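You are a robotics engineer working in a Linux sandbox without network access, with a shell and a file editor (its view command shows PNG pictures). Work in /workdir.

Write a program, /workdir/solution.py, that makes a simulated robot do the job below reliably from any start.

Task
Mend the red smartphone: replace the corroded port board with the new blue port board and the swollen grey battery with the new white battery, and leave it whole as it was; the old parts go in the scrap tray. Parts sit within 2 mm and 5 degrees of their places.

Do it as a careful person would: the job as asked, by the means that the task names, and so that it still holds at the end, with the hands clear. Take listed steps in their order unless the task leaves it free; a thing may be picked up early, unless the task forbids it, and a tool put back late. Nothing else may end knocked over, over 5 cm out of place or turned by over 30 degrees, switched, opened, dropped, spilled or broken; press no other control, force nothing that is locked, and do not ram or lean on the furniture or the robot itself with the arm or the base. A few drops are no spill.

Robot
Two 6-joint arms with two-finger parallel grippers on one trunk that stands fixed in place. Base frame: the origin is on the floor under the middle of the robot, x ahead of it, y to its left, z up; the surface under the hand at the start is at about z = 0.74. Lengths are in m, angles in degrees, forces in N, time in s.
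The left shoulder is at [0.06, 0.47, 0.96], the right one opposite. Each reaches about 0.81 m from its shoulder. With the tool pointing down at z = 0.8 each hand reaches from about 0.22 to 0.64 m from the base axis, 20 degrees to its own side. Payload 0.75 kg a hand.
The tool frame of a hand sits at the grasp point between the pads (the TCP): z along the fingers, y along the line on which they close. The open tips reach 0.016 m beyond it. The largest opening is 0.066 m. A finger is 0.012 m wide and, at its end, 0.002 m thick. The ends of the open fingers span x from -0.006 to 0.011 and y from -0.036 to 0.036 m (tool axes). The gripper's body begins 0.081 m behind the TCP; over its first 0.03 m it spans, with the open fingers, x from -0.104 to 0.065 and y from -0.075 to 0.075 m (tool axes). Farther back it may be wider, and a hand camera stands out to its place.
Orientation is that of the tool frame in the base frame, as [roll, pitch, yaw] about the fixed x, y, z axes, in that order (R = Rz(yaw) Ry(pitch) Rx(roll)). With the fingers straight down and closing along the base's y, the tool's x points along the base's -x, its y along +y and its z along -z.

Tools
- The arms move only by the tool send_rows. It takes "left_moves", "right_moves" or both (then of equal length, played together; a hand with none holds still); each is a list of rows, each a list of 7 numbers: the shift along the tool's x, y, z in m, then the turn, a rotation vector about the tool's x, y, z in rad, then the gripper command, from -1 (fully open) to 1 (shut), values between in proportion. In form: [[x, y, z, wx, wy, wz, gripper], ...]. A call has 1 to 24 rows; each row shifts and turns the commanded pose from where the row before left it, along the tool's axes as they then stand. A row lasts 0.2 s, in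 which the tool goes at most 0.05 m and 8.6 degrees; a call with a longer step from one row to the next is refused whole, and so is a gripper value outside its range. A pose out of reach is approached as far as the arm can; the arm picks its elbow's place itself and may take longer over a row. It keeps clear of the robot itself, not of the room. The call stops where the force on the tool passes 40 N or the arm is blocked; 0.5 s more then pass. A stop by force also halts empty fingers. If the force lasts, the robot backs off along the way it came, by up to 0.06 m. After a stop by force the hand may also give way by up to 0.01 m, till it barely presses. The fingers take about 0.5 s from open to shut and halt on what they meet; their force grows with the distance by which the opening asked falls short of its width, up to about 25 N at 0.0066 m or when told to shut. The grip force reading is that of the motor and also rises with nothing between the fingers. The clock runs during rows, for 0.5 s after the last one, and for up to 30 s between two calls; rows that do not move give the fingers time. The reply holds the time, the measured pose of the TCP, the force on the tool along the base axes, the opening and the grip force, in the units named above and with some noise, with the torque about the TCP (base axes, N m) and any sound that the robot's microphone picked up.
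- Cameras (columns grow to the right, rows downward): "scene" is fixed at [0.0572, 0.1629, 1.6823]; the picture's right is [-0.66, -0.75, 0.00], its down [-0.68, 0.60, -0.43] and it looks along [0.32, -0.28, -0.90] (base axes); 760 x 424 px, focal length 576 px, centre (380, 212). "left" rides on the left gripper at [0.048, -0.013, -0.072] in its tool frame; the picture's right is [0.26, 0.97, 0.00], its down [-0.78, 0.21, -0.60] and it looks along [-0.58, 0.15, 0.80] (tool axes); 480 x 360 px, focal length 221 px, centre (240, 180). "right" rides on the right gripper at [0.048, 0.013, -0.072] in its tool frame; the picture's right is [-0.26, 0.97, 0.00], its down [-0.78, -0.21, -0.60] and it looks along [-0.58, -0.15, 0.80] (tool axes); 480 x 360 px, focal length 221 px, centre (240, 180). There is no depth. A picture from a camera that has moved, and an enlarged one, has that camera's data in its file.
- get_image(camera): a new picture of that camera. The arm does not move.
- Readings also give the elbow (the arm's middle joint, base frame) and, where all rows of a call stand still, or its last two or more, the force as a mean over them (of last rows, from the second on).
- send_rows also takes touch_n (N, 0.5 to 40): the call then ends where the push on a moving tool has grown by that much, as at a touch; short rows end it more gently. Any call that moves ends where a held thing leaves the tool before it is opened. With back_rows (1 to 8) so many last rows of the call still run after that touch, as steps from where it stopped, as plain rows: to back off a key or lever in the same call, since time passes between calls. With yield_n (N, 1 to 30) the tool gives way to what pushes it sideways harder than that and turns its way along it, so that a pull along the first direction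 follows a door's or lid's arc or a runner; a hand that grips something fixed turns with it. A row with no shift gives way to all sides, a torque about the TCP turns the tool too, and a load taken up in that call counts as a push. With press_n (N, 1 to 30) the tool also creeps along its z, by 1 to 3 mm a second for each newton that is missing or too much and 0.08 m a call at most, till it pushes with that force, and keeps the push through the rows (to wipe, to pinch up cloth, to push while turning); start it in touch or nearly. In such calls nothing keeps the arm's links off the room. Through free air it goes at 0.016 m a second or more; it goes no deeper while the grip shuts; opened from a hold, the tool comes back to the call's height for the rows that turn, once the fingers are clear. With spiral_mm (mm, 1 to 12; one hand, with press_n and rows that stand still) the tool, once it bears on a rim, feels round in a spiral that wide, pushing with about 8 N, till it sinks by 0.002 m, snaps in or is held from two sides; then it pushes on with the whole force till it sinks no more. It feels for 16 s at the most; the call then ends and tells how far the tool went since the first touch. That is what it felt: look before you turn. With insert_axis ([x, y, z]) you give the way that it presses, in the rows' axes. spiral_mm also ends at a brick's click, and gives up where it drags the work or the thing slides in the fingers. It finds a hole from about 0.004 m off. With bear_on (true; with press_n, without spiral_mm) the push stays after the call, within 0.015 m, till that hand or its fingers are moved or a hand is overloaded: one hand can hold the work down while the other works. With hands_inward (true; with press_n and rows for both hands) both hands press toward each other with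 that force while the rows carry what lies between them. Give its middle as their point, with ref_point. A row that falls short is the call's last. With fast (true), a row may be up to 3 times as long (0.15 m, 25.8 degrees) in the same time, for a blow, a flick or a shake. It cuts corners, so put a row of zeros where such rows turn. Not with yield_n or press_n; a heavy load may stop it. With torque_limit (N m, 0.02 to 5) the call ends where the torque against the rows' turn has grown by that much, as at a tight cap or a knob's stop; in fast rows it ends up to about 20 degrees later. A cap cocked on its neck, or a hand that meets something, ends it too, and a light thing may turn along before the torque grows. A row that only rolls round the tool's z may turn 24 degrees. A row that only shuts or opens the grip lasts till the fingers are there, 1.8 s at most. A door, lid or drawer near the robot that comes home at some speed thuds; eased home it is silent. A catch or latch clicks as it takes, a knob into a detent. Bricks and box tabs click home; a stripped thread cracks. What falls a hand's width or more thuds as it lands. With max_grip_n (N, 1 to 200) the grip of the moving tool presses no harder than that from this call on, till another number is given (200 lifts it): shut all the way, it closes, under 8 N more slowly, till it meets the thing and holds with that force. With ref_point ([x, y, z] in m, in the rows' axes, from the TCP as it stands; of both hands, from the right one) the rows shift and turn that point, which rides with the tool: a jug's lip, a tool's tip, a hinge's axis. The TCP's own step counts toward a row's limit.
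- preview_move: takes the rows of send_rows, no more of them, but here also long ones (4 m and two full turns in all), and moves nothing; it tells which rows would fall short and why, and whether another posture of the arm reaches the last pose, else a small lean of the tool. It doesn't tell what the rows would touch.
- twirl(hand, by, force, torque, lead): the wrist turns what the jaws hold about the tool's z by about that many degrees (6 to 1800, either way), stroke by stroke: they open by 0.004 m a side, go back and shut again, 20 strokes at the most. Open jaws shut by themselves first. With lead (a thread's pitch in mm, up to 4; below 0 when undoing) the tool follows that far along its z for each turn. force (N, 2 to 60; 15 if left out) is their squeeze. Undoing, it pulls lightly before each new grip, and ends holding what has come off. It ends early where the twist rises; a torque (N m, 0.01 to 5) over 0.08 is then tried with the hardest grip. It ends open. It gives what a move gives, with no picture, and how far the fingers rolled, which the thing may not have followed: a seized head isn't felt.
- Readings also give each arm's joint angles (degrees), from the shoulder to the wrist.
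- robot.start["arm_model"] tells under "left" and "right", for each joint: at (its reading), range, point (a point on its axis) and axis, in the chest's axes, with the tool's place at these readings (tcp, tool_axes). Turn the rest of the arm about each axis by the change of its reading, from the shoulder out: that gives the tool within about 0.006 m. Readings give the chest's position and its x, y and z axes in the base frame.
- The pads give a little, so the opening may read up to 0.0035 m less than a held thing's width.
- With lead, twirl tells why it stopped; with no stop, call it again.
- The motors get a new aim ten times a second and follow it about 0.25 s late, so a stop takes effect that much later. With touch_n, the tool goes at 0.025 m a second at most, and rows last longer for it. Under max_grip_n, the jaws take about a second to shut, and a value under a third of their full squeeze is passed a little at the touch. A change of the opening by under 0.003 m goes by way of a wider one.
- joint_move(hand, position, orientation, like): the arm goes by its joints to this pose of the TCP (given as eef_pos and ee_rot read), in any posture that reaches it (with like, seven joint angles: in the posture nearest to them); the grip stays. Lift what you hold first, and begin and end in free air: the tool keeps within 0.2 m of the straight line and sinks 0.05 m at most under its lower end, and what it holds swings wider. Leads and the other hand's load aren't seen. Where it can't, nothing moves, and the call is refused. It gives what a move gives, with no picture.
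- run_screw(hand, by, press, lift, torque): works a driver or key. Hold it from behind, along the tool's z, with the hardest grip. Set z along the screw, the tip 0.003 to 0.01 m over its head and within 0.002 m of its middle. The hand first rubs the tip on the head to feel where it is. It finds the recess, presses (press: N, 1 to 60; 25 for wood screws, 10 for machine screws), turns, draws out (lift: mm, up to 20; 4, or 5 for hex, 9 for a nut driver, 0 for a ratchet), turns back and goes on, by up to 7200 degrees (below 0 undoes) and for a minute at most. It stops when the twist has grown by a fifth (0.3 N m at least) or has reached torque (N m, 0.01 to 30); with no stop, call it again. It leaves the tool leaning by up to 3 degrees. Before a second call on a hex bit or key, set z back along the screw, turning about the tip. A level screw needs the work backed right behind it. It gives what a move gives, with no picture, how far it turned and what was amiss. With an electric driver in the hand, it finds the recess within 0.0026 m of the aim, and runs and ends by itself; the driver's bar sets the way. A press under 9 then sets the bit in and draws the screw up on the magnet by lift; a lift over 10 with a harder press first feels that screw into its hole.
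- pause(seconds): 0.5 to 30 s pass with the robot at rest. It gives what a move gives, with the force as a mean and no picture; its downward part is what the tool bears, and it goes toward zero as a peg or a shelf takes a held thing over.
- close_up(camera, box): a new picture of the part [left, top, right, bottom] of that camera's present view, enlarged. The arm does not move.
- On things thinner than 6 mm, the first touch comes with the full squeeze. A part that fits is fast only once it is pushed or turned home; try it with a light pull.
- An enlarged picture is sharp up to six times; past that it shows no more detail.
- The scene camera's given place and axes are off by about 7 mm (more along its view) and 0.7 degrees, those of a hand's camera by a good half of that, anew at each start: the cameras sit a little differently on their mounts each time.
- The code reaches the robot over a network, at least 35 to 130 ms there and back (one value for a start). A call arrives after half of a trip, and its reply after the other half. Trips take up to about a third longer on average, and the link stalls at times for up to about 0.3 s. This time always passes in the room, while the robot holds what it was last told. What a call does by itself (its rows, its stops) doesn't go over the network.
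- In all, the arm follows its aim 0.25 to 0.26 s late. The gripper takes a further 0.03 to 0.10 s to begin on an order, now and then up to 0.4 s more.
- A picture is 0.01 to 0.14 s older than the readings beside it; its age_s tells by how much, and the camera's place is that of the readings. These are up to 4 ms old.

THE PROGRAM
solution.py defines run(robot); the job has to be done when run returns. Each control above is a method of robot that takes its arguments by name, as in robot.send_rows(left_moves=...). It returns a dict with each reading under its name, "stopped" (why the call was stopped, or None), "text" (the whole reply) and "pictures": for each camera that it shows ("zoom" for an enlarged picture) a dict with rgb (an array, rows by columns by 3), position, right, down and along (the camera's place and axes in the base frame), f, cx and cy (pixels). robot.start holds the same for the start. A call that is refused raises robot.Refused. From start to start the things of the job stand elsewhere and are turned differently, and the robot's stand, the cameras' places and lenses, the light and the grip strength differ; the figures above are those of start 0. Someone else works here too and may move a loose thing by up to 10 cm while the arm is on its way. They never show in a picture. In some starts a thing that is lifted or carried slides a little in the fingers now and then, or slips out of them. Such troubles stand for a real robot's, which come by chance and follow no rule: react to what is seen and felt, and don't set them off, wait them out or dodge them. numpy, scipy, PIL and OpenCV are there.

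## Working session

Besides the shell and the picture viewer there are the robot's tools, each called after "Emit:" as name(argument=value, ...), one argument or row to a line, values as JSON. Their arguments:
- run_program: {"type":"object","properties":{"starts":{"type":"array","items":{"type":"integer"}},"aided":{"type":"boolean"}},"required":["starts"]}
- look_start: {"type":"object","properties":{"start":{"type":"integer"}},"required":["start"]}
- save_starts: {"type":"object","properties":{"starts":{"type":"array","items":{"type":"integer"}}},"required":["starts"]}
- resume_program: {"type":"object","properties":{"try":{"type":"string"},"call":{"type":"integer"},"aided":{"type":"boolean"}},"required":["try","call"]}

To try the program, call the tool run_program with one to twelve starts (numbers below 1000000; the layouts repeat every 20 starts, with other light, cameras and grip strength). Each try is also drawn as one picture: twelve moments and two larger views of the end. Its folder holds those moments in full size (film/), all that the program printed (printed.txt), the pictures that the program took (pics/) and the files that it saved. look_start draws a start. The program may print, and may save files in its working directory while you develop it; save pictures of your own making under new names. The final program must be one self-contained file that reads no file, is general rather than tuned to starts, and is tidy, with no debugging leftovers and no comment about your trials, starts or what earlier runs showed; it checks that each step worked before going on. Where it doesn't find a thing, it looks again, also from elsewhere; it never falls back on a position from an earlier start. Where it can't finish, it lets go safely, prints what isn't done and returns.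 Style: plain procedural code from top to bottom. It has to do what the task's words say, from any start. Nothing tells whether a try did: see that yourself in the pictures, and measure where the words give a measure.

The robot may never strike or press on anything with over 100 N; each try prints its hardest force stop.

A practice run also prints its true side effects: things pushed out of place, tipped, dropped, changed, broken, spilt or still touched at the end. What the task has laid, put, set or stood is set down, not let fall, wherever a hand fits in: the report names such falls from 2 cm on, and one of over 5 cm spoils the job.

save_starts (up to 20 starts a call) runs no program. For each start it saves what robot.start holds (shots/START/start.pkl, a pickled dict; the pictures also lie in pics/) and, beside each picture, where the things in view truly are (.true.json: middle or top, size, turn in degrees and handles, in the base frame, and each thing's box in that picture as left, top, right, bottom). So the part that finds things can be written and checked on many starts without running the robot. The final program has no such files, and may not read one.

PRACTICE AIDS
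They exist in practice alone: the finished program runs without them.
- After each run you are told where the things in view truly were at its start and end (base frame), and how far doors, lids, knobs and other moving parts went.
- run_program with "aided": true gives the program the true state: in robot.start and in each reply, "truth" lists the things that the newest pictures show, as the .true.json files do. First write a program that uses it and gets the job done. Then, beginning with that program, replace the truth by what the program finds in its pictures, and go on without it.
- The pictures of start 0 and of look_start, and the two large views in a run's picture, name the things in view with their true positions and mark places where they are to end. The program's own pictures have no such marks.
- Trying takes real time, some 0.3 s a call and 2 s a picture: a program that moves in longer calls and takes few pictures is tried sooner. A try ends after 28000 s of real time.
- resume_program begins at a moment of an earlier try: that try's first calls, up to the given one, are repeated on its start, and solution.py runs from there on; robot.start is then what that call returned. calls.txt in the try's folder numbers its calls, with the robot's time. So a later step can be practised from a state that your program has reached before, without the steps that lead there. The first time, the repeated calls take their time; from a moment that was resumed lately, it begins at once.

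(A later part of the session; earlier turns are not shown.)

Emit:
run_program(
  starts=[32,25,33,34,36,39,41,46],
)

```text
start 32: the program ran to its end; ended at 311 s after 340 calls; force stops 0; side effects: none; picture: runs/017_start32/film.png
truly, at the start (base frame, m): new blue port board middle [0.358, -0.175, 0.756], turned -90.0 degrees; new white battery middle [0.468, -0.175, 0.757], turned -90.0 degrees; red back cover middle [0.413, -0.05, 0.776], turned -90.0 degrees; scrap tray top [0.448, 0.165, 0.752], turned -90.0 degrees; clamped phone middle [0.413, -0.05, 0.764], turned -90.0 degrees; scrap tray middle [0.448, 0.165, 0.757], turned -90.0 degrees; blue work board middle [0.413, -0.05, 0.747], turned -90.0 degrees; repair leaflet middle [0.667, -0.014, 0.873], turned -90.0 degrees
truly, at the end (base frame, m): new blue port board middle [0.358, -0.175, 0.756], turned -90.0 degrees; new white battery middle [0.468, -0.175, 0.757], turned -90.0 degrees; black speaker bar middle [0.365, -0.048, 0.778], turned -91.0 degrees; red back cover middle [0.413, -0.284, 0.753], turned -90.0 degrees; corroded port board middle [0.365, -0.048, 0.774], turned -91.0 degrees; swollen grey battery middle [0.421, 0.09, 0.763], turned -90.0 degrees; scrap tray middle [0.448, 0.165, 0.757], turned -90.0 degrees; clamped phone middle [0.413, -0.049, 0.764], turned -91.0 degrees; blue work board middle [0.413, -0.05, 0.747], turned -90.0 degrees
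TEST DROP back cover [1.0, -63.0, 40.0]
trouble with the back cover: test drop
TEST DROP swollen battery [14.0, 140.0, 43.0]
trouble with the swollen battery: test drop
the swollen battery is not where it was; searching
trouble with the swollen battery: the fingers did not close on the swollen battery
trouble with the swollen battery: the fingers did not close on the swollen battery
trouble with the swollen battery: the fingers did not close on the swollen battery
trouble with the swollen battery: the fingers did not get down beside the swollen battery
the swollen battery is not where it was; searching
trouble with the swollen battery: the fingers did not close on the swollen battery
trouble with the swollen battery: the swollen battery is no longer where it was
trouble with the swollen battery: the swollen battery is no longer where it was
trouble with the swollen battery: stopped in row 5 (left hand): the held thing left the tool; the commanded pose is now the measured one
trouble with the swollen battery: the swollen battery is no longer where it was
not done: the swollen battery is not in the tray
not done: the speaker bar is not aside
not done: the corroded port board is not in the tray
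not done: the new port board is not in the phone
not done: the speaker bar is not in the phone
not done: the new battery is not in the phone
not done: the back cover is not in the phone

start 25: the program ran to its end; ended at 389 s after 417 calls; force stops 0; side effects: none; picture: runs/017_start25/film.png
truly, at the start (base frame, m): new blue port board middle [0.308, -0.175, 0.756], turned -90.0 degrees; new white battery middle [0.418, -0.175, 0.757], turned -90.0 degrees; red back cover middle [0.363, -0.05, 0.776], turned -90.0 degrees; scrap tray top [0.398, 0.165, 0.752], turned -90.0 degrees; clamped phone middle [0.363, -0.05, 0.764], turned -90.0 degrees; scrap tray middle [0.398, 0.165, 0.757], turned -90.0 degrees; blue work board middle [0.363, -0.05, 0.747], turned -90.0 degrees; repair leaflet middle [0.654, -0.151, 0.873], turned -86.0 degrees
truly, at the end (base frame, m): new blue port board middle [0.315, -0.051, 0.774], turned -90.0 degrees; new white battery middle [0.418, -0.175, 0.757], turned -90.0 degrees; black speaker bar middle [0.31, -0.011, 0.769], turned -81.0 degrees; red back cover middle [0.363, -0.284, 0.753], turned -90.0 degrees; corroded port board middle [0.367, 0.167, 0.753], turned -91.0 degrees; swollen grey battery middle [0.413, 0.167, 0.754], turned -91.0 degrees; scrap tray top [0.398, 0.168, 0.752], turned -90.0 degrees; scrap tray middle [0.398, 0.168, 0.757], turned -90.0 degrees; clamped phone middle [0.363, -0.05, 0.764], turned -90.0 degrees; blue work board middle [0.363, -0.05, 0.747], turned -90.0 degrees
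TEST DROP swollen battery [18.0, 174.0, 42.0]
trouble with the swollen battery: test drop
the swollen battery is not where it was; searching
TEST DROP speaker bar [-51.0, 27.0, 41.0]
trouble with the speaker bar: test drop
the speaker bar is not where it was; searching
trouble with the speaker bar: the fingers did not close on the speaker bar
trouble with the speaker bar: the speaker bar is no longer where it was
the speaker bar is not where it was; searching
trouble with the speaker bar: the fingers did not close on the speaker bar
trouble with the speaker bar: the speaker bar is no longer where it was
trouble with the speaker bar: the fingers did not close on the speaker bar
trouble with the speaker bar: the speaker bar is no longer where it was
the speaker bar is not where it was; searching
trouble with the speaker bar: the fingers did not close on the speaker bar
trouble with the speaker bar: the speaker bar is no longer where it was
trouble with the speaker bar: the speaker bar is no longer where it was
the speaker bar is not where it was; searching
trouble with the speaker bar: the fingers did not close on the speaker bar
trouble with the speaker bar: the speaker bar is no longer where it was
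not done: the speaker bar is not in the phone
not done: the new battery is not in the phone
not done: the back cover is not in the phone

start 33: the program ran to its end; ended at 565 s after 552 calls; force stops 0; side effects: none; picture: runs/017_start33/film.png
truly, at the start (base frame, m): new blue port board middle [0.308, -0.125, 0.756], turned -90.0 degrees; new white battery middle [0.418, -0.125, 0.757], turned -90.0 degrees; red back cover middle [0.363, 0.0, 0.776], turned -90.0 degrees; scrap tray top [0.398, 0.215, 0.752], turned -90.0 degrees; clamped phone middle [0.363, 0.0, 0.764], turned -90.0 degrees; blue work board middle [0.363, 0.0, 0.747], turned -90.0 degrees; scrap tray middle [0.398, 0.215, 0.757], turned -90.0 degrees
truly, at the end (base frame, m): new blue port board middle [0.316, -0.001, 0.774], turned -89.0 degrees; new white battery middle [0.358, -0.001, 0.775], turned -89.0 degrees; black speaker bar middle [0.315, -0.001, 0.778], turned -88.0 degrees; red back cover middle [0.363, -0.001, 0.776], turned -90.0 degrees; corroded port board middle [0.368, 0.217, 0.753], turned -90.0 degrees; swollen grey battery middle [0.411, 0.218, 0.754], turned -90.0 degrees; scrap tray top [0.399, 0.219, 0.752], turned -90.0 degrees; scrap tray middle [0.399, 0.219, 0.757], turned -90.0 degrees; clamped phone middle [0.363, -0.001, 0.764], turned -89.0 degrees; blue work board middle [0.363, 0.0, 0.747], turned -90.0 degrees
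trouble with the speaker bar: the fingers did not close on the speaker bar
trouble with the speaker bar: the fingers did not close on the speaker bar
TEST DROP speaker bar [-71.0, 106.0, 42.0]
trouble with the speaker bar: test drop
TEST DROP corroded port board [-11.0, 114.0, 43.0]
trouble with the corroded port board: test drop
TEST DROP corroded port board [8.0, 179.0, 42.0]
trouble with the corroded port board: test drop
the corroded port board is not where it was; searching
TEST DROP new port board [-53.0, -75.0, 43.0]
trouble with the new port board: test drop
TEST DROP speaker bar [-66.0, 88.0, 41.0]
trouble with the speaker bar: test drop
trouble with the speaker bar: the fingers did not get down beside the speaker bar
TEST DROP new battery [49.0, -111.0, 44.0]
trouble with the new battery: test drop
the phone is mended and the old parts are in the scrap tray

start 34: the program ran to its end; ended at 449 s after 437 calls; force stops 0; side effects: none; picture: runs/017_start34/film.png
truly, at the start (base frame, m): new blue port board middle [0.308, -0.125, 0.756], turned -90.0 degrees; new white battery middle [0.418, -0.125, 0.757], turned -90.0 degrees; red back cover middle [0.363, 0.0, 0.776], turned -90.0 degrees; scrap tray top [0.398, 0.215, 0.752], turned -90.0 degrees; clamped phone middle [0.363, 0.0, 0.764], turned -90.0 degrees; blue work board middle [0.363, 0.0, 0.747], turned -90.0 degrees; repair leaflet middle [0.632, -0.023, 0.873], turned -87.0 degrees; scrap tray middle [0.398, 0.215, 0.757], turned -90.0 degrees
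truly, at the end (base frame, m): new blue port board middle [0.316, 0.001, 0.774], turned -90.0 degrees; black speaker bar middle [0.316, 0.0, 0.778], turned -90.0 degrees; red back cover middle [0.363, 0.0, 0.776], turned -90.0 degrees; corroded port board middle [0.368, 0.218, 0.753], turned -90.0 degrees; swollen grey battery middle [0.415, 0.216, 0.754], turned -91.0 degrees; scrap tray top [0.399, 0.219, 0.752], turned -90.0 degrees; scrap tray middle [0.399, 0.219, 0.757], turned -90.0 degrees; clamped phone middle [0.363, 0.0, 0.764], turned -90.0 degrees; blue work board middle [0.363, 0.0, 0.747], turned -90.0 degrees
TEST DROP new port board [-54.0, -57.0, 45.0]
trouble with the new port board: test drop
TEST DROP back cover [-1.0, -225.0, 43.0]
trouble with the back cover: test drop
the phone is mended and the old parts are in the scrap tray

start 36: the program ran to its end; ended at 317 s after 316 calls; force stops 0; side effects: none; picture: runs/017_start36/film.png
truly, at the start (base frame, m): new blue port board middle [0.308, -0.175, 0.756], turned -90.0 degrees; new white battery middle [0.418, -0.175, 0.757], turned -90.0 degrees; red back cover middle [0.363, -0.05, 0.776], turned -90.0 degrees; scrap tray top [0.398, 0.165, 0.752], turned -90.0 degrees; clamped phone middle [0.363, -0.05, 0.764], turned -90.0 degrees; scrap tray middle [0.398, 0.165, 0.757], turned -90.0 degrees; blue work board middle [0.363, -0.05, 0.747], turned -90.0 degrees; repair leaflet middle [0.636, 0.032, 0.873], turned -97.0 degrees
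truly, at the end (base frame, m): new blue port board middle [0.308, -0.175, 0.756], turned -90.0 degrees; new white battery middle [0.418, -0.175, 0.757], turned -90.0 degrees; black speaker bar middle [0.315, -0.05, 0.778], turned -90.0 degrees; red back cover middle [0.363, -0.284, 0.753], turned -90.0 degrees; corroded port board middle [0.315, -0.05, 0.774], turned -90.0 degrees; swollen grey battery middle [0.364, -0.005, 0.765], turned -82.0 degrees; scrap tray top [0.398, 0.165, 0.752], turned -90.0 degrees; scrap tray middle [0.398, 0.165, 0.757], turned -90.0 degrees; clamped phone middle [0.363, -0.05, 0.764], turned -90.0 degrees; blue work board middle [0.363, -0.05, 0.747], turned -90.0 degrees
TEST DROP swollen battery [-2.0, 33.0, 41.0]
trouble with the swollen battery: test drop
the swollen battery is not where it was; searching
trouble with the swollen battery: the fingers did not close on the swollen battery
trouble with the swollen battery: the fingers did not close on the swollen battery
trouble with the swollen battery: the fingers did not close on the swollen battery
trouble with the swollen battery: the fingers did not close on the swollen battery
trouble with the swollen battery: the fingers did not close on the swollen battery
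trouble with the swollen battery: the fingers did not close on the swollen battery
trouble with the swollen battery: the fingers did not close on the swollen battery
trouble with the swollen battery: the fingers did not close on the swollen battery
trouble with the swollen battery: the fingers did not close on the swollen battery
trouble with the swollen battery: the fingers did not close on the swollen battery
trouble with the swollen battery: the fingers did not close on the swollen battery
not done: the swollen battery is not in the tray
not done: the speaker bar is not aside
not done: the corroded port board is not in the tray
not done: the new port board is not in the phone
not done: the speaker bar is not in the phone
not done: the new battery is not in the phone
not done: the back cover is not in the phone

start 39: the program ran to its end; ended at 398 s after 430 calls; force stops 0; side effects: none; picture: runs/017_start39/film.png
truly, at the start (base frame, m): new blue port board middle [0.408, -0.125, 0.756], turned -90.0 degrees; new white battery middle [0.518, -0.125, 0.757], turned -90.0 degrees; red back cover middle [0.463, 0.0, 0.776], turned -90.0 degrees; scrap tray top [0.498, 0.215, 0.752], turned -90.0 degrees; scrap tray middle [0.498, 0.215, 0.757], turned -90.0 degrees; clamped phone middle [0.463, 0.0, 0.764], turned -90.0 degrees; blue work board middle [0.463, 0.0, 0.747], turned -90.0 degrees; repair leaflet middle [0.762, 0.043, 0.873], turned -79.0 degrees
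truly, at the end (base frame, m): new blue port board middle [0.416, -0.001, 0.774], turned -89.0 degrees; new white battery middle [0.458, -0.001, 0.775], turned -90.0 degrees; black speaker bar middle [0.415, -0.002, 0.778], turned -89.0 degrees; red back cover middle [0.463, -0.001, 0.776], turned -90.0 degrees; corroded port board middle [0.469, 0.214, 0.753], turned -90.0 degrees; swollen grey battery middle [0.513, 0.214, 0.754], turned -90.0 degrees; scrap tray top [0.498, 0.215, 0.752], turned -90.0 degrees; scrap tray middle [0.498, 0.215, 0.757], turned -90.0 degrees; clamped phone middle [0.463, -0.001, 0.764], turned -90.0 degrees; blue work board middle [0.463, 0.0, 0.747], turned -90.0 degrees
trouble with the swollen battery: the fingers did not get down beside the swollen battery
TEST DROP speaker bar [-63.0, 68.0, 42.0]
trouble with the speaker bar: test drop
trouble with the speaker bar: the fingers did not get down beside the speaker bar
TEST DROP new battery [31.0, -82.0, 42.0]
trouble with the new battery: test drop
the phone is mended and the old parts are in the scrap tray

start 41: the program ran to its end; ended at 338 s after 330 calls; force stops 0; side effects: none; picture: runs/017_start41/film.png
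truly, at the start (base frame, m): new blue port board middle [0.358, -0.125, 0.756], turned -90.0 degrees; new white battery middle [0.468, -0.125, 0.757], turned -90.0 degrees; red back cover middle [0.413, 0.0, 0.776], turned -90.0 degrees; scrap tray top [0.448, 0.215, 0.752], turned -90.0 degrees; clamped phone middle [0.413, 0.0, 0.764], turned -90.0 degrees; blue work board middle [0.413, 0.0, 0.747], turned -90.0 degrees; scrap tray middle [0.448, 0.215, 0.757], turned -90.0 degrees; repair leaflet middle [0.719, 0.018, 0.873], turned -96.0 degrees
truly, at the end (base frame, m): new blue port board middle [0.358, -0.125, 0.756], turned -90.0 degrees; new white battery middle [0.468, -0.125, 0.757], turned -90.0 degrees; black speaker bar middle [0.365, -0.003, 0.778], turned -90.0 degrees; red back cover middle [0.413, -0.236, 0.753], turned -90.0 degrees; corroded port board middle [0.366, -0.003, 0.774], turned -90.0 degrees; swollen grey battery middle [0.407, 0.054, 0.757], turned -90.0 degrees; scrap tray top [0.448, 0.215, 0.752], turned -90.0 degrees; scrap tray middle [0.448, 0.215, 0.757], turned -90.0 degrees; clamped phone middle [0.413, -0.003, 0.764], turned -90.0 degrees; blue work board middle [0.413, 0.0, 0.747], turned -90.0 degrees
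trouble with the back cover: the fingers did not get down beside the back cover
TEST DROP swollen battery [-4.0, 12.0, 41.0]
trouble with the swollen battery: test drop
trouble with the swollen battery: no hand gets to the swollen battery
trouble with the swollen battery: no hand gets to the swollen battery
trouble with the swollen battery: no hand gets to the swollen battery
the swollen battery is not where it was; searching
trouble with the swollen battery: the swollen battery is no longer where it was
the swollen battery is not where it was; searching
trouble with the swollen battery: the fingers did not get down beside the swollen battery
trouble with the swollen battery: the fingers did not close on the swollen battery
trouble with the swollen battery: the fingers did not close on the swollen battery
trouble with the swollen battery: the fingers did not close on the swollen battery
trouble with the swollen battery: the fingers did not close on the swollen battery
trouble with the swollen battery: the fingers did not close on the swollen battery
trouble with the swollen battery: the fingers did not close on the swollen battery
not done: the swollen battery is not in the tray
not done: the speaker bar is not aside
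not done: the corroded port board is not in the tray
not done: the new port board is not in the phone
not done: the speaker bar is not in the phone
not done: the new battery is not in the phone
not done: the back cover is not in the phone

start 46: the program ran to its end; ended at 663 s after 621 calls; force stops 0; side effects: none; picture: runs/017_start46/film.png
truly, at the start (base frame, m): new blue port board middle [0.308, -0.225, 0.756], turned -90.0 degrees; new white battery middle [0.418, -0.225, 0.757], turned -90.0 degrees; red back cover middle [0.363, -0.1, 0.776], turned -90.0 degrees; scrap tray top [0.398, 0.115, 0.752], turned -90.0 degrees; scrap tray middle [0.398, 0.115, 0.757], turned -90.0 degrees; clamped phone middle [0.363, -0.1, 0.764], turned -90.0 degrees; blue work board middle [0.363, -0.1, 0.747], turned -90.0 degrees; repair leaflet middle [0.644, -0.183, 0.873], turned -94.0 degrees
truly, at the end (base frame, m): red back cover middle [0.363, -0.1, 0.776], turned -90.0 degrees; corroded port board middle [0.367, 0.117, 0.753], turned -90.0 degrees; swollen grey battery middle [0.414, 0.113, 0.754], turned -90.0 degrees; scrap tray top [0.398, 0.115, 0.752], turned -90.0 degrees; clamped phone middle [0.363, -0.1, 0.764], turned -90.0 degrees; scrap tray middle [0.398, 0.115, 0.757], turned -90.0 degrees; blue work board middle [0.363, -0.1, 0.747], turned -90.0 degrees; repair leaflet middle [0.644, -0.183, 0.873], turned -94.0 degrees
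TEST DROP swollen battery [7.0, 85.0, 40.0]
trouble with the swollen battery: test drop
trouble with the swollen battery: the swollen battery is no longer where it was
the swollen battery is not where it was; searching
TEST DROP swollen battery [41.0, 142.0, 40.0]
trouble with the swollen battery: test drop
the swollen battery is not where it was; searching
TEST DROP speaker bar [-52.0, 17.0, 43.0]
trouble with the speaker bar: test drop
the speaker bar is not where it was; searching
TEST DROP corroded port board [-5.0, 71.0, 42.0]
trouble with the corroded port board: test drop
TEST DROP new port board [-52.0, -67.0, 42.0]
trouble with the new port board: test drop
TEST DROP new battery [-8.0, -1.0, 42.0]
trouble with the new battery: test drop
the new battery is not where it was; searching
TEST DROP back cover [-2.0, -216.0, 43.0]
trouble with the back cover: test drop
the phone is mended and the old parts are in the scrap tray
```

```bash
cd /workdir; ls; wc -l src/*.py dev/*.py; cat dev/drop.txt; cat solution.py; ls runs | tail -20
```

```text
dev
mont.py
pics
runs
shots
solution.py
src
start0
   38 src/0_head.py
   69 src/a_math.py
  211 src/b_arm.py
  207 src/c_vision.py
   92 src/d_locate.py
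  138 src/e_things.py
  391 src/f_moves.py
  124 src/g_job.py
   25 dev/an1.py
   17 dev/an2.py
   25 dev/an3.py
   20 dev/an4.py
   35 dev/an5.py
   25 dev/an6.py
   11 dev/an7.py
   54 dev/ba1.py
   21 dev/ba2.py
   45 dev/base0.py
  105 dev/devlib.py
   27 dev/fing.py
   32 dev/fing2.py
   36 dev/logs.py
   13 dev/ortho.py
   20 dev/recheck.py
    8 dev/s2.py
    9 dev/show.py
   11 dev/slides.py
   50 dev/survey.py
   59 dev/survey2.py
   31 dev/t1.py
   68 dev/v0.py
    8 dev/v13.py
    7 dev/v13b.py
   11 dev/v13c.py
    2 dev/v13d.py
 2045 total
0.4
import sys; sys.path.insert(0,'/workdir/dev')
from devlib import dev_run as run
016_start2
016_start20
016_start21
016_start23
016_start24
016_start25
016_start26
016_start27
016_start28
016_start29
016_start30
016_start32
017_start25
017_start32
017_start33
017_start34
017_start36
017_start39
017_start41
017_start46
```

```bash
cd /workdir; cat src/0_head.py src/a_math.py src/b_arm.py
```

```text
import re
from types import SimpleNamespace

import cv2
import numpy as np
from numpy.linalg import inv
from scipy.ndimage import gaussian_filter1d
from scipy.spatial.transform import Rotation

# Gripper. The tip frame has the tool's axes and lies midway between the fingers' ends.
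FULL_OPENING = 66.0
TIP_IN_TOOL = (2.5, 0.0, 16.0)
FINGER_HALF, FINGER_END, FINGER_TAPER, FINGER_SLOPE = 5.05, 1.57, 0.19, 0.445

# How far (degrees) each joint's aim must lie beyond the joint to hold it up and to drag it.
SAG = np.array([0, 0, -0.1, 0, -0.04, 0])
SAG_PER_LEVER = np.array([0, 0.0024, 0.0012, 0.003, 0.0006, 0])
FRICTION = np.array([0.27, 0.3, 0.2, 0.1, 0.06, 0.24])
FRICTION_PER_SAG = np.array([0, 0.31, 0.28, 0, 0, 0])
STIFFNESS = np.array([43.0, 265.0, 227.0, 10.0, 37.0, 10.0])
BIG_JOINTS = np.array([True, True, True, False, False, True])
STRAIGHTEST_ELBOW = np.radians(15)

# Calibrated on the way: joint offsets, the mat's pose and the camera's seat on the hand.
ERROR_PRIOR = np.r_[np.radians([1.5, 1.5, 2, 4, 3, 4]), 25, 25, 4, np.radians([0.2, 0.2, 4]),
                    3, 3, 3, np.radians([0.4, 0.4, 0.4])]

MAT_LEVEL = 748.0
OUTLINES = [(0, 0, 94.6, 51.7), (55, -125, 37.0, 31.6), (-55, -125, 14.65, 32.6),
            (-69.9, 110.25, 14.75, 32.8), (0, -234.8, 74.6, 41.65)]
RESTS = [(55, -125, 24, 19), (-55, -125, 6.7, 19), (-70, 110, 6.7, 19)]
LINE, LIGHTER, DARKER = (0, 0, 0), (0.33, 0.33, 0.33), (-0.33, -0.33, -0.33)
REDDER, BLUER, WARMER = (1.0, -0.5, -0.5), (-0.7, 0.0, 0.7), (0.7, 0.0, -0.7)
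REST_TOP, TRAY_FLOOR, FRAME_TOP, TRAVEL_HEIGHT = 6.6, 3.6, 31.6, 43.0
COVER_SPOT, RELAY_SPOT = (0, -235, 0), (10, 98, 0)
SPEAKER_REST, BOARD_REST, BATTERY_REST = (-70, 110, 7.3), (-55, -125, REST_TOP), (55, -125, REST_TOP)
BOARD_SEAT, SPEAKER_SEAT = (-47.4, 0, 24.6), (-47.4, 0, 27.6)
BATTERY_SEAT, COVER_SEAT = (-4.9, 0, 24.6), (0, 0, 23.3)
def require(condition, trouble):
    if not condition:
        raise RuntimeError(trouble)


# ---------------------------------------------------------------- rigid motions

def pose(position=(0, 0, 0), rotation=np.eye(3)):
    matrix = np.eye(4)
    matrix[:3, :3] = rotation
    matrix[:3, 3] = position
    return matrix


def turn(rotvec):
    return cv2.Rodrigues(np.asarray(rotvec, float))[0]


def twist(vector):
    return pose(vector[:3], turn(vector[3:]))


def untwist(matrix):
    return np.r_[matrix[:3, 3], Rotation.from_matrix(matrix[:3, :3]).as_rotvec()]


def flat(x, y, z=0.0, yaw=0.0):
    """A level pose; yaw in degrees."""
    return pose((x, y, z), turn((0, 0, np.radians(yaw))))


def yaw_of(matrix):
    return np.degrees(np.arctan2(-matrix[0, 1], matrix[1, 1]))


def tilt_of(matrix):
    return np.degrees(np.arccos(np.clip(matrix[2, 2], -1, 1)))


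def shifted(matrix, x=0.0, y=0.0, z=0.0):
    return pose((x, y, z)) @ matrix


def at_height(matrix, z):
    return shifted(matrix, z=z - matrix[2, 3])


def level(matrix, z=None):
    return flat(*matrix[:2, 3], matrix[2, 3] if z is None else z, yaw_of(matrix))


def apply(matrix, points):
    return np.asarray(points) @ matrix[:3, :3].T + matrix[:3, 3]


def gap(goal, present):
    """Shift and rotation vector from one pose to another, in their common frame."""
    return np.r_[goal[:3, 3] - present[:3, 3],
                 Rotation.from_matrix(goal[:3, :3] @ present[:3, :3].T).as_rotvec()]


def between(first, second, share):
    step = gap(second, first) * share
    return pose(first[:3, 3] + step[:3], turn(step[3:]) @ first[:3, :3])


def downward(x, y, z, lean=0.0, yaw=0.0):
    """Fingertips pointing down, leaning forward by `lean` degrees about the closing line."""
    return flat(x, y, z, yaw) @ pose(rotation=turn((0, np.pi - np.radians(lean), 0)))
# ---------------------------------------------------------------- arms

def make_arm(robot, side, things):
    start = robot.start
    model = start["arm_model"][side]
    joints = [0, 1, 3, 4, 5, 6]
    chest = pose(np.array(start["chest position"]) * 1000,
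                 Rotation.from_matrix(np.array(start["chest axes"]).T).as_matrix())
    axes = np.array(model["axis"])[joints] @ chest[:3, :3].T
    arm = SimpleNamespace(
        robot=robot, side=side, sign=1 if side == "left" else -1,
        home=np.radians(model["at"])[joints],
        points=apply(chest, np.array(model["point"])[joints] * 1000),
        axes=axes / np.linalg.norm(axes, axis=1, keepdims=True),
        tool=chest @ pose(np.array(model["tcp"]) * 1000,
                          Rotation.from_matrix(np.array(model["tool_axes"]).T).as_matrix()),
        things=things, latch=things.cover, held=None, mat=None, parked=False, ready=False,
        opening=FULL_OPENING, lean=0, trim=np.zeros(6),
        errors=np.zeros(18), spread=np.diag(ERROR_PRIOR ** 2))
    arm.q = arm.aim = arm.fixed_at = arm.home.copy()
    take_reading(arm, start)
    arm.mount = inv(arm.read) @ camera_pose(start["pictures"][side])
    arm.tip = inv(arm.mount) @ pose(TIP_IN_TOOL)
    return arm


def forward(arm, q):
    """Tool pose in the base frame and its Jacobian at these joint angles."""
    chain = np.eye(4)
    axes, points = [], []
    for axis, point, angle in zip(arm.axes, arm.points, q - arm.home):
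        axes.append(chain[:3, :3] @ axis)
        points.append(apply(chain, point))
        rotation = turn(axis * angle)
        chain = chain @ pose(point - rotation @ point, rotation)
    tool = chain @ arm.tool
    return tool, np.vstack([np.cross(axes, tool[:3, 3] - np.array(points)).T, np.transpose(axes)])


def inverse(arm, tool, q):
    """Joint angles nearest to q that bring the tool to this pose, or as near as they can."""
    q = q.copy()
    weight = np.array([1, 1, 1, 200, 200, 200])
    for _ in range(40):
        reached, jacobian = forward(arm, q)
        miss = gap(tool, reached) * weight
        if np.abs(miss).max() < 1e-3:
            break
        jacobian = jacobian * weight[:, None]
        step = np.linalg.solve(jacobian.T @ jacobian + np.eye(6), jacobian.T @ miss)
        q += step * min(1, 0.3 / (np.abs(step).max() + 1e-12))
        q[2] = max(q[2], STRAIGHTEST_ELBOW)
    return q


def take_reading(arm, reply):
    arm.read = pose(np.array(reply[arm.side + "_eef_pos"]) * 1000,
                    Rotation.from_euler("xyz", reply[arm.side + "_ee_rot"], degrees=True).as_matrix())
    arm.q = inverse(arm, arm.read, np.radians(reply[arm.side + "_joint angles"])[[0, 1, 3, 4, 5, 6]])
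    arm.width = reply[arm.side + "_width"] * 1000
    listen(arm, reply)


def listen(arm, reply):
    """A snap tells that the latching part in work has caught, a pop that it has come free."""
    for sound in re.findall(r"\b(snap|pop)\b", reply["text"]):
        arm.latch.latched = sound == "snap"


def camera_at(arm, q, errors=None):
    """Where the hand camera truly is in the mat frame, by the calibration so far."""
    errors = arm.errors if errors is None else errors
    return (twist(errors[6:12]) @ inv(arm.mat) @ forward(arm, q + errors[:6])[0]
            @ arm.mount @ twist(errors[12:]))


def tip_of(arm):
    return camera_at(arm, arm.q) @ arm.tip


def tool_for(arm, tip):
    """The true tool pose in the base frame for a pose of the fingertips in the mat frame."""
    return arm.mat @ inv(twist(arm.errors[6:12])) @ tip @ inv(arm.mount @ twist(arm.errors[12:]) @ arm.tip)


def joints_for(arm, tip, near):
    """The joint readings at which the fingertips truly have this pose."""
    return inverse(arm, tool_for(arm, tip), near + arm.errors[:6]) - arm.errors[:6]


def reaches(arm, tip, spare=18.0):
    """Whether the arm gets to a pose with so many mm to spare."""
    shoulder, elbow, wrist = arm.points[[1, 2, 4]]
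    length = np.linalg.norm(elbow - shoulder) + np.linalg.norm(wrist - elbow)
    return np.linalg.norm(apply(tool_for(arm, tip) @ inv(arm.tool), wrist) - shoulder) < length - spare


def send(arm, aims):
    """Send joint aims as rows, and take the reading."""
    command = forward(arm, arm.aim)[0]
    grip = float(np.clip(1 - 2 * arm.opening / FULL_OPENING, -1, 1))
    rows = []
    for aim in aims:
        start, end = command, forward(arm, aim)[0]
        step = gap(end, start)
        count = int(max(np.linalg.norm(step[:3]) / 45, np.linalg.norm(step[3:]) / 0.14)) + 1
        for index in range(1, count + 1):
            following = between(start, end, index / count)
            row = untwist(inv(command) @ following)
            rows.append([*map(float, row[:3] / 1000), *map(float, row[3:]), grip])
            command = following
    arm.aim = np.array(aims[-1])
    for first in range(0, len(rows), 24):
        reply = arm.robot.send_rows(**{arm.side + "_moves": rows[first:first + 24]})
        take_reading(arm, reply)
        if reply["stopped"]:
            arm.aim = arm.q
            require(False, reply["stopped"])


def anchor(arm, tool):
    """Go to an absolute pose, so that the commanded pose is known again."""
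    angles = Rotation.from_matrix(tool[:3, :3]).as_euler("xyz", degrees=True)
    reply = arm.robot.joint_move(hand=arm.side, position=[float(v) for v in tool[:3, 3] / 1000],
                                 orientation=[float(v) for v in angles])
    take_reading(arm, reply)
    arm.aim = inverse(arm, tool, arm.q)


def led(arm, q, way=np.zeros(6)):
    """The aim that holds each joint at q against gravity, and drags it against friction.

    `way` is -1, 0 or 1 for each joint."""
    tool, jacobian = forward(arm, q)
    sag = np.radians(jacobian[2] * SAG_PER_LEVER + SAG)
    return q + sag + arm.trim + way * (np.radians(FRICTION) + FRICTION_PER_SAG * np.abs(sag))


def glide(arm, path, learn=True):
    """Follow a path of joint angles. In free air, learn from where the joints come to rest."""
    points = [arm.q] + list(path)
    aims = []
    for last, point in zip(points, points[1:]):
        way = np.clip((point - last) * len(path) / 0.001, -1, 1)
        if not aims and len(path) > 1:
            aims.append(led(arm, last, 0.7 * way))
        aims.append(led(arm, point, way))
    if np.linalg.norm(gap(forward(arm, aims[-1])[0], forward(arm, arm.aim)[0])[:3]) < 3:
        aims.insert(0, aims[0] + (0, np.radians(0.35) * (-way[1] or 1), 0, 0, 0, 0))
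    send(arm, aims + aims[-1:])
    if learn:
        dragged = np.abs(way) > 0.9
        dragged[3:5] = True
        arm.trim = arm.trim + 0.2 * dragged * np.clip(points[-1] - arm.q, -0.005, 0.005)


def line_to(arm, tip, step=30.0):
    """Joint path that takes the fingertips straight to a pose, `step` mm a row."""
    start = tip_of(arm)
    way = gap(tip, start)
    count = int(max(np.linalg.norm(way[:3]) / step, np.linalg.norm(way[3:]) * 300 / step)) + 1
    path = [arm.q]
    for index in range(1, count + 1):
        path.append(joints_for(arm, between(start, tip, index / count), path[-1]))
    return path[1:]


def move(arm, tip, step=30.0, learn=True):
    require(reaches(arm, tip, 5), "the place is out of the arm's reach")
    glide(arm, line_to(arm, tip, step), learn)


def settle(arm, goal, across=0.6, height=0.8, angle=0.6, tries=14):
    """Nudge the fingertips until they are within these tolerances (mm, degrees) of a pose.

    The three big joints stick, so each is moved only when that is worth it."""
    scale = 1 / np.r_[across, across, height, np.radians([1.5 * angle, 1.5 * angle, angle])]
    stuck = np.zeros(6)
    for attempt in range(tries + 1):
        tip = tip_of(arm)
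        miss = gap(goal, tip) * scale
        if max(np.hypot(*miss[:2]), *np.abs(miss[2:])) < 1:
            return True
        if attempt == tries:
            return False
        jacobian = np.transpose([gap(camera_at(arm, arm.q + step) @ arm.tip, tip) / 1e-4
                                 for step in np.eye(6) * 1e-4]) * scale[:, None]
        options = []
        for choice in np.ndindex(2, 2, 2, 2):
            free = np.array([*choice[:3], 1, 1, choice[3]], bool)
            step = np.zeros(6)
            part = jacobian[:, free]
            step[free] = np.linalg.solve(part.T @ part + 500 * np.eye(free.sum()), part.T @ miss)
            cost = np.sum((miss - jacobian @ step) ** 2) + 0.3 * sum(choice[:3]) + 0.1 * choice[3]
            options.append((cost, tuple(step)))
        step = np.array(min(options)[1])
        before = arm.q
        extra = np.where(stuck * step > 0, stuck, 0)
        glide(arm, [before + step + extra])
        lazy = (np.abs(arm.q - before) < 0.3 * np.abs(step)) & BIG_JOINTS
        stuck = np.where(lazy, np.clip(extra + np.sign(step) * 0.0012, -0.005, 0.005), 0)


def bear(arm, aim, force):
    """Add a vertical force (N, upward) to an aim, spread over the joints so that it stays vertical."""
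    send(arm, [aim + forward(arm, arm.q)[1][2] / 1000 * force / STIFFNESS] * 2)


def set_opening(arm, opening):
    arm.opening = min(opening, FULL_OPENING)
    send(arm, [arm.aim] * 4)
```

```bash
cd /workdir; cat src/f_moves.py
```

```text
# ---------------------------------------------------------------- getting about

def within_reach(arm, tip):
    """The pose itself, or the nearest one toward the shoulder that the arm gets to."""
    toward = apply(inv(arm.mat), arm.points[1])[:2] - tip[:2, 3]
    toward *= 5 / np.linalg.norm(toward)
    for _ in range(80):
        if reaches(arm, tip) and keeps_over_mat(tip):
            break
        tip = shifted(tip, *toward)
    return tip


def keeps_over_mat(tip):
    """Whether the gripper's body stays above the things and short of the leaflet beyond the mat."""
    corners = apply(tip, [(x, y, -97) for x in (-106, 63) for y in (-75, 75)])
    return (corners[:, 0] < 145 + 0.35 * corners[:, 2]).all() and corners[:, 2].min() > 40


def travel(arm, goal):
    """Go to a pose by way of a height at which the fingers and their load clear everything."""
    here = tip_of(arm)
    if np.linalg.norm(gap(goal, here)[:2]) > 6:
        if here[2, 3] < TRAVEL_HEIGHT - 3:
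            move(arm, at_height(here, TRAVEL_HEIGHT), 10)
        if goal[2, 3] < TRAVEL_HEIGHT:
            move(arm, at_height(goal, TRAVEL_HEIGHT))
            locate(arm)
    move(arm, goal, 30 if goal[2, 3] >= TRAVEL_HEIGHT else 10)


def park(arm):
    if arm.mat is not None and tip_of(arm)[2, 3] < 100:
        move(arm, within_reach(arm, at_height(tip_of(arm), 110)))
    anchor(arm, downward(270, arm.sign * 320, 1000))
    arm.parked = True


def find_mat(arm):
    """Find where the mat lies: roughly by the red cover in its middle, then by its lines."""
    cover = arm.things.cover
    arm.parked = False
    for x, y in ((330, -50), (300, 30), (400, -120), (300, -150), (400, 20), (250, -50)):
        arm.mat = flat(x + 70, y, MAT_LEVEL)
        move(arm, within_reach(arm, downward(-70, 0, 170)))
        take_picture(arm)
        seen = measure(arm, cover, cover.place, spread_of(10, 5), 130, 40, 6)
        if seen:
            arm.mat = arm.mat @ level(seen.place, 0)
            move(arm, within_reach(arm, downward(-70, 0, 170)))
            if locate(arm):
                return
    require(False, "the phone was not found")


def calibrate(arm):
    """Learn the arm's errors from several views of the mat, then where its fingers are."""
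    seen = 0
    for x, y, z, lean, yaw in ((-70, 30, 170, 0, 0), (-90, 120, 130, 10, -15), (-30, 150, 110, 0, 15),
                               (-110, 60, 150, 15, 0), (-60, 180, 160, 0, -25), (-50, 80, 120, 5, 20)):
        if seen < 3:
            move(arm, within_reach(arm, downward(x, y * arm.sign, z, lean, yaw * arm.sign)))
            seen += locate(arm)
    require(seen >= 2, "the mat's lines were not recognised")
    for x, y, z in ((-70, 190, 70), (-90, 250, 60), (-80, 100, 90)):
        move(arm, within_reach(arm, downward(x, y * arm.sign, z)))
        locate(arm)
        if calibrate_fingers(arm):
            arm.ready = True
            return
    require(False, "the fingers were not recognised")


def take_over(arm):
    """Make this the working arm, with the other one out of its way."""
    if not arm.other.parked:
        park(arm.other)
    arm.parked = False
    if not arm.ready:
        calibrate(arm)


# ---------------------------------------------------------------- finding things

def seat_miss(things, thing, place):
    """How far a part is from its seat: across and in height (mm), and in angle (degrees)."""
    miss = untwist(inv(things.phone.place @ thing.seat) @ place)
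    return np.hypot(*miss[:2]), miss[2], np.degrees(np.linalg.norm(miss[3:]))


def lies_in(things, holder, thing):
    """Whether a part lies in the phone, at or near its seat, or in the tray."""
    if thing.seat is None:
        return False
    if holder is things.phone:
        across, height, angle = seat_miss(things, thing, thing.place)
        return across < 6 and abs(height) < 9 and angle < 20
    corners = [(x * thing.half_x, y * thing.half_y, 0) for x in (-1, 1) for y in (-1, 1)]
    return holder is things.tray and (np.abs(apply(inv(holder.place) @ thing.place, corners)) < (54, 64, 15)).all()


def note_place(things, thing, place):
    """Note where a thing is; what lies in it goes with it."""
    for part in vars(things).values():
        if lies_in(things, thing, part):
            part.place = place @ inv(thing.place) @ part.place
    thing.place = place


def follow_phone(arm):
    """Locate the hand, and follow the phone, whose holder stands loose on the mat."""
    locate(arm)
    phone = arm.things.phone
    spread = spread_of((1, 1, 0.5), (0.2, 0.2, 0.5))
    seen = measure(arm, phone, level(phone.place, 0), spread, 0, 0, 1, least=12)
    if not seen or seen.share < 0.8:
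        seen = measure(arm, phone, level(phone.place, 0), spread, 12, 8, 3) or seen
    if seen:
        note_place(arm.things, phone, seen.place)
    return bool(seen)


def see(arm, thing, doubt=1.0):
    """Look at a thing that should be where it was. Tells whether it is."""
    things = arm.things
    if thing is things.phone:
        return follow_phone(arm)
    if lies_in(things, things.phone, thing):
        follow_phone(arm)
    else:
        locate(arm)
    seen = measure(arm, thing, thing.place, spread_of((3, 3, 1.5 * doubt), (2 * doubt, 2 * doubt, 5)))
    if seen:
        note_place(things, thing, seen.place)
    return bool(seen)


def search(arm, thing, around):
    """Look for a thing all over the newest picture: on the mat, on a rest or on the phone."""
    spread = spread_of((4, 4, 8), (6, 6, 6))
    for z in (3, 26):
        seen = measure(arm, thing, level(around, z), spread, 130, 90, 8)
        if seen:
            turned = measure(arm, thing, seen.place @ flat(0, 0, 0, 180), spread)
            return turned if turned and turned.good > 1.15 * seen.good else seen
    return None


def go_look(arm, x, y, z):
    """Go to a place to look from. With a load the hand keeps low, and keeps the load level."""
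    view = pose((x, y, TRAVEL_HEIGHT), inv(arm.grip)[:3, :3]) if arm.held else downward(x, y, z, arm.lean)
    travel(arm, within_reach(arm, view))


def visit(arm, thing, doubt=1.0):
    """Go over to a thing and look at it. Tells whether it is where it was."""
    x, y, z = thing.place[:3, 3]
    go_look(arm, x - max(0, thing.half_x - 40), y, max(z + 22, 45))
    return see(arm, thing, doubt)


def find(arm, thing):
    """Bring a thing's place up to date. If it has moved, search for it from all around."""
    things = arm.things
    if visit(arm, thing):
        return
    if lies_in(things, things.phone, thing) and not follow_phone(arm):
        find(arm, things.phone)
        if visit(arm, thing):
            return
    print(f"the {thing.name} is not where it was; searching")
    lost_at = thing.place
    for x, y, z in ((-30, 0, 90), (-70, 50, 90), (-70, -50, 90), (20, 70, 90), (20, -70, 90), (-120, 0, 110),
                    (50, 0, 70), (-20, 130, 70), (-20, -130, 70)):
        go_look(arm, lost_at[0, 3] + x, lost_at[1, 3] + y, z)
        locate(arm)
        seen = search(arm, thing, lost_at)
        if seen:
            note_place(things, thing, seen.place)
            if visit(arm, thing, 4):
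                return
            note_place(things, thing, lost_at)
    require(False, f"the {thing.name} was not found")


def holding(arm):
    return -4 < arm.width - arm.span < 1.5


def see_in_hand(arm):
    """Measure in the newest picture how the held part sits between the fingers."""
    thing = arm.held
    require(holding(arm), f"the {thing.name} slipped out of the fingers")
    tip = tip_of(arm)
    seen = measure(arm, thing, tip @ arm.grip, spread_of((3, 1, 2), (1.5, 5, 1.5)))
    if seen:
        arm.grip = inv(tip) @ seen.place
    return bool(seen)


# ---------------------------------------------------------------- room for parts and fingers

def obstacles(things, but):
    """The mat, its rests and all things but one, as solids in the mat frame."""
    solids = [box(pose(), (-999, -999, -99), (999, 999, 0))]
    solids += [box(flat(x, y), (-a, -b, 0), (a, b, REST_TOP - 0.5)) for x, y, a, b in RESTS]
    return solids + [box(thing.place, low, high) for thing in vars(things).values() if thing is not but
                     for low, high in thing.solids]


def touches(points, solids):
    return any((points @ planes[:, :3].T < planes[:, 3]).all(1).any() for planes in solids)


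def has_room(things, thing, place):
    """Whether a part at this place lies on the mat, with room for the fingers all around."""
    a, b = thing.half_x + 8, thing.half_y + 8
    points = apply(place, [(x, y, 2) for x in np.linspace(-a, a, int(a / 3)) for y in np.linspace(-b, b, int(b / 3))])
    return (np.abs(points[:, :2]) < (130, 315)).all() and not touches(points, obstacles(things, thing))


def free_spots(things, thing):
    """Places where a part can be laid, the nearest to its own spot first."""
    spots = [flat(x, y) for x in range(-100, 61, 10) for y in range(-260, 261, 10)]
    spots.sort(key=lambda spot: np.linalg.norm(spot[:2, 3] - thing.aside[:2, 3]))
    return (spot for spot in [thing.aside] + spots if has_room(things, thing, spot))


def resting(thing):
    """A part's place, without the little tilt that is only noise."""
    return level(thing.place) if tilt_of(thing.place) < 4 else thing.place


def hold_of(depth, lean, yaw=0, offset=0):
    """A pose of the fingertips in a part's frame."""
    return flat(0, 0, 0, yaw) @ downward(offset, 0, depth + FINGER_HALF * np.sin(np.radians(lean)), lean)


def holds_for(things, thing):
    """The ways to take a part as it lies: the plain ones by the middle of its sides first."""
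    solids = obstacles(things, thing)
    ways = [(0, 0, 2 * thing.half_y)] + [(yaw, 0, 2 * thing.half_x) for yaw in (90, -90)]
    ways += [(yaw, share * (half - 4), span) for share in (0.5, -0.5, 1, -1) for yaw, half, span in (
        (0, thing.half_x, 2 * thing.half_y), (90, thing.half_y, 2 * thing.half_x), (-90, thing.half_y, 2 * thing.half_x))]
    for play in (11, 5):
        for yaw, offset, span in ways:
            opening = min(span + play, FULL_OPENING)
            fingers = [(x * (FINGER_HALF + FINGER_TAPER * z), s * y, 0.4 - z)
                       for x in (-1, 0, 1) for s in (-1, 1) for z in (0, 3, 6, 10, 15, 21, 28)
                       for y in np.linspace(span / 2 + 1.5, opening / 2 + FINGER_END + FINGER_SLOPE * z, 4)]
            for lean in range(0, 26, 4) if span < opening - 3 else ():
                holds = (hold_of(depth, lean, yaw, offset) for depth in np.arange(thing.depth, thing.height - 1.3, 0.4))
                hold = next((hold for hold in holds if not touches(apply(resting(thing) @ hold, fingers), solids)), None)
                if hold is not None:
                    yield SimpleNamespace(pose=hold, span=span, opening=opening, lean=lean, plain=not (yaw or offset))


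def gets_to(arm, hold, *places):
    return all(reaches(arm, place @ hold) and keeps_over_mat(place @ hold) and abs(yaw_of(place @ hold)) < 100
               for place in places)


# ---------------------------------------------------------------- picking and placing

def pick_up(arm, thing, hold):
    """Take a part by its sides, lift it out and see how it sits in the hand."""
    def over(z):
        return resting(thing) @ flat(0, 0, z) @ hold.pose

    set_opening(arm, hold.opening)
    planned = thing.place
    travel(arm, over(thing.height + 4))
    require(see(arm, thing) and np.linalg.norm(gap(thing.place, planned)[:3]) < 4,
            f"the {thing.name} is no longer where it was")
    settle(arm, over(thing.height + 3), 0.8, 1.5, 0.8)
    move(arm, over(0), 3, learn=False)
    settle(arm, over(0), 1.5, 0.5, 1.5, tries=8)
    tip = tip_of(arm)
    miss = untwist(inv(over(0)) @ tip)
    require(np.linalg.norm(miss[:2]) < 3 and -0.3 * thing.height < miss[2] < 1.2,
            f"the fingers did not get down beside the {thing.name}")
    arm.held, arm.span, arm.grip = thing, hold.span, inv(tip @ flat(0, -miss[1])) @ resting(thing)
    set_opening(arm, hold.span - 10)
    require(holding(arm), f"the fingers did not close on the {thing.name}")

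    start = tip_of(arm)
    move(arm, shifted(start, z=8), 3, learn=False)
    aim = arm.aim
    for force in range(3, 20, 3):
        if tip_of(arm)[2, 3] < start[2, 3] + 4.5:
            bear(arm, aim, force)
    if tip_of(arm)[2, 3] < start[2, 3] + 4.5:
        move(arm, start, 3, learn=False)
        let_go(arm)
        require(False, f"the {thing.name} does not come out")
    move(arm, shifted(start, z=16), 8)
    if tilt_of(thing.place) > 8:
        move(arm, level(thing.place, max(thing.place[2, 3] + 16, TRAVEL_HEIGHT)) @ inv(arm.grip), 8)
    locate(arm)
    see_in_hand(arm)


def let_go(arm):
    """Open the fingers and draw them up clear of the part."""
    thing, here = arm.held, tip_of(arm)
    thing.place = here @ arm.grip
    arm.held = None
    set_opening(arm, arm.span + 9)
    move(arm, shifted(here, z=thing.height + 14), 5, learn=False)


def set_down(arm, target):
    """Lay the held part down at a level place."""
    travel(arm, shifted(target, z=7) @ inv(arm.grip))
    locate(arm)
    see_in_hand(arm)
    goal = target @ inv(arm.grip)
    settle(arm, shifted(goal, z=4), 1.2, 2.0, 1.5)
    for sink in (1, 2, 3):
        move(arm, shifted(goal, z=-sink), 3, learn=False)
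        if gap(tip_of(arm), goal)[2] < 1.2:
            break
    require(holding(arm), f"the {arm.held.name} slipped out of the fingers")
    let_go(arm)


def watch(arm):
    """Measure the phone and the held part in one picture; how far the part is from its seat."""
    follow_phone(arm)
    require(see_in_hand(arm), f"the {arm.held.name} is not seen in the hand")
    return seat_miss(arm.things, arm.held, place_of(arm, arm.held))


def is_home(thing, across, height, angle):
    return across < 1.4 and abs(height) < 1.1 and angle < 5 and thing.latched == thing.snaps


def push_home(arm):
    """Push the held part into its seat, harder only while it is seen to be on its way in."""
    aim = arm.aim
    for force in (3, 5, 8, 12):
        across, height, _ = watch(arm)
        if across > 1.8 or (force > 3 and (across > 1.2 or height > 1.6)):
            return False
        bear(arm, aim, -force)
        if arm.held.latched == arm.held.snaps and is_home(arm.held, *watch(arm)):
            return True
    return False


def put_in(arm, hold):
    """Bring the held part over its seat, feed it in and push it home."""
    thing, phone = arm.held, arm.things.phone
    drop = FRAME_TOP + 1.2 - thing.seat[2, 3]
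    thing.latched = False

    def goal(x, y, z):
        return phone.place @ flat(x, y, z) @ thing.seat @ inv(arm.grip)

    travel(arm, goal(0, 0, drop + 7))
    if not follow_phone(arm):
        find(arm, phone)
        travel(arm, goal(0, 0, drop + 7))
    for x, y in ((0, 0), (0, 0), (0, 0), (0.7, 0), (-0.7, 0), (0, 0.7), (0, -0.7)):
        move(arm, goal(x, y, drop + 2), 4, learn=False)
        watch(arm)
        require(tilt_of(hold.pose @ arm.grip) < 10, f"the {thing.name} has turned in the fingers")
        settle(arm, goal(x, y, drop), 0.4, 0.7, 0.5, tries=20)
        move(arm, goal(x, y, -1.5), 2, learn=False)
        if push_home(arm):
            let_go(arm)
            return
    require(False, f"the {thing.name} does not go into its seat")


def recover(arm):
    """After trouble: note a part that is lost, rise, and lay down one that is still held."""
    thing = arm.held
    if thing and not holding(arm):
        place = place_of(arm, thing)
        if np.linalg.norm(gap(place, thing.place)[:3]) > 10:
            thing.place = level(place, 0)
        arm.held = None
        set_opening(arm, max(arm.width, arm.span) + 6)
    here = tip_of(arm)
    if here[2, 3] < TRAVEL_HEIGHT:
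        move(arm, at_height(here, TRAVEL_HEIGHT), 5, learn=False)
    anchor(arm, forward(arm, arm.aim)[0])
    if arm.held:
        spots = (spot for spot in free_spots(arm.things, thing) if gets_to(arm, inv(arm.grip), spot))
        set_down(arm, next(spots, thing.place))
```

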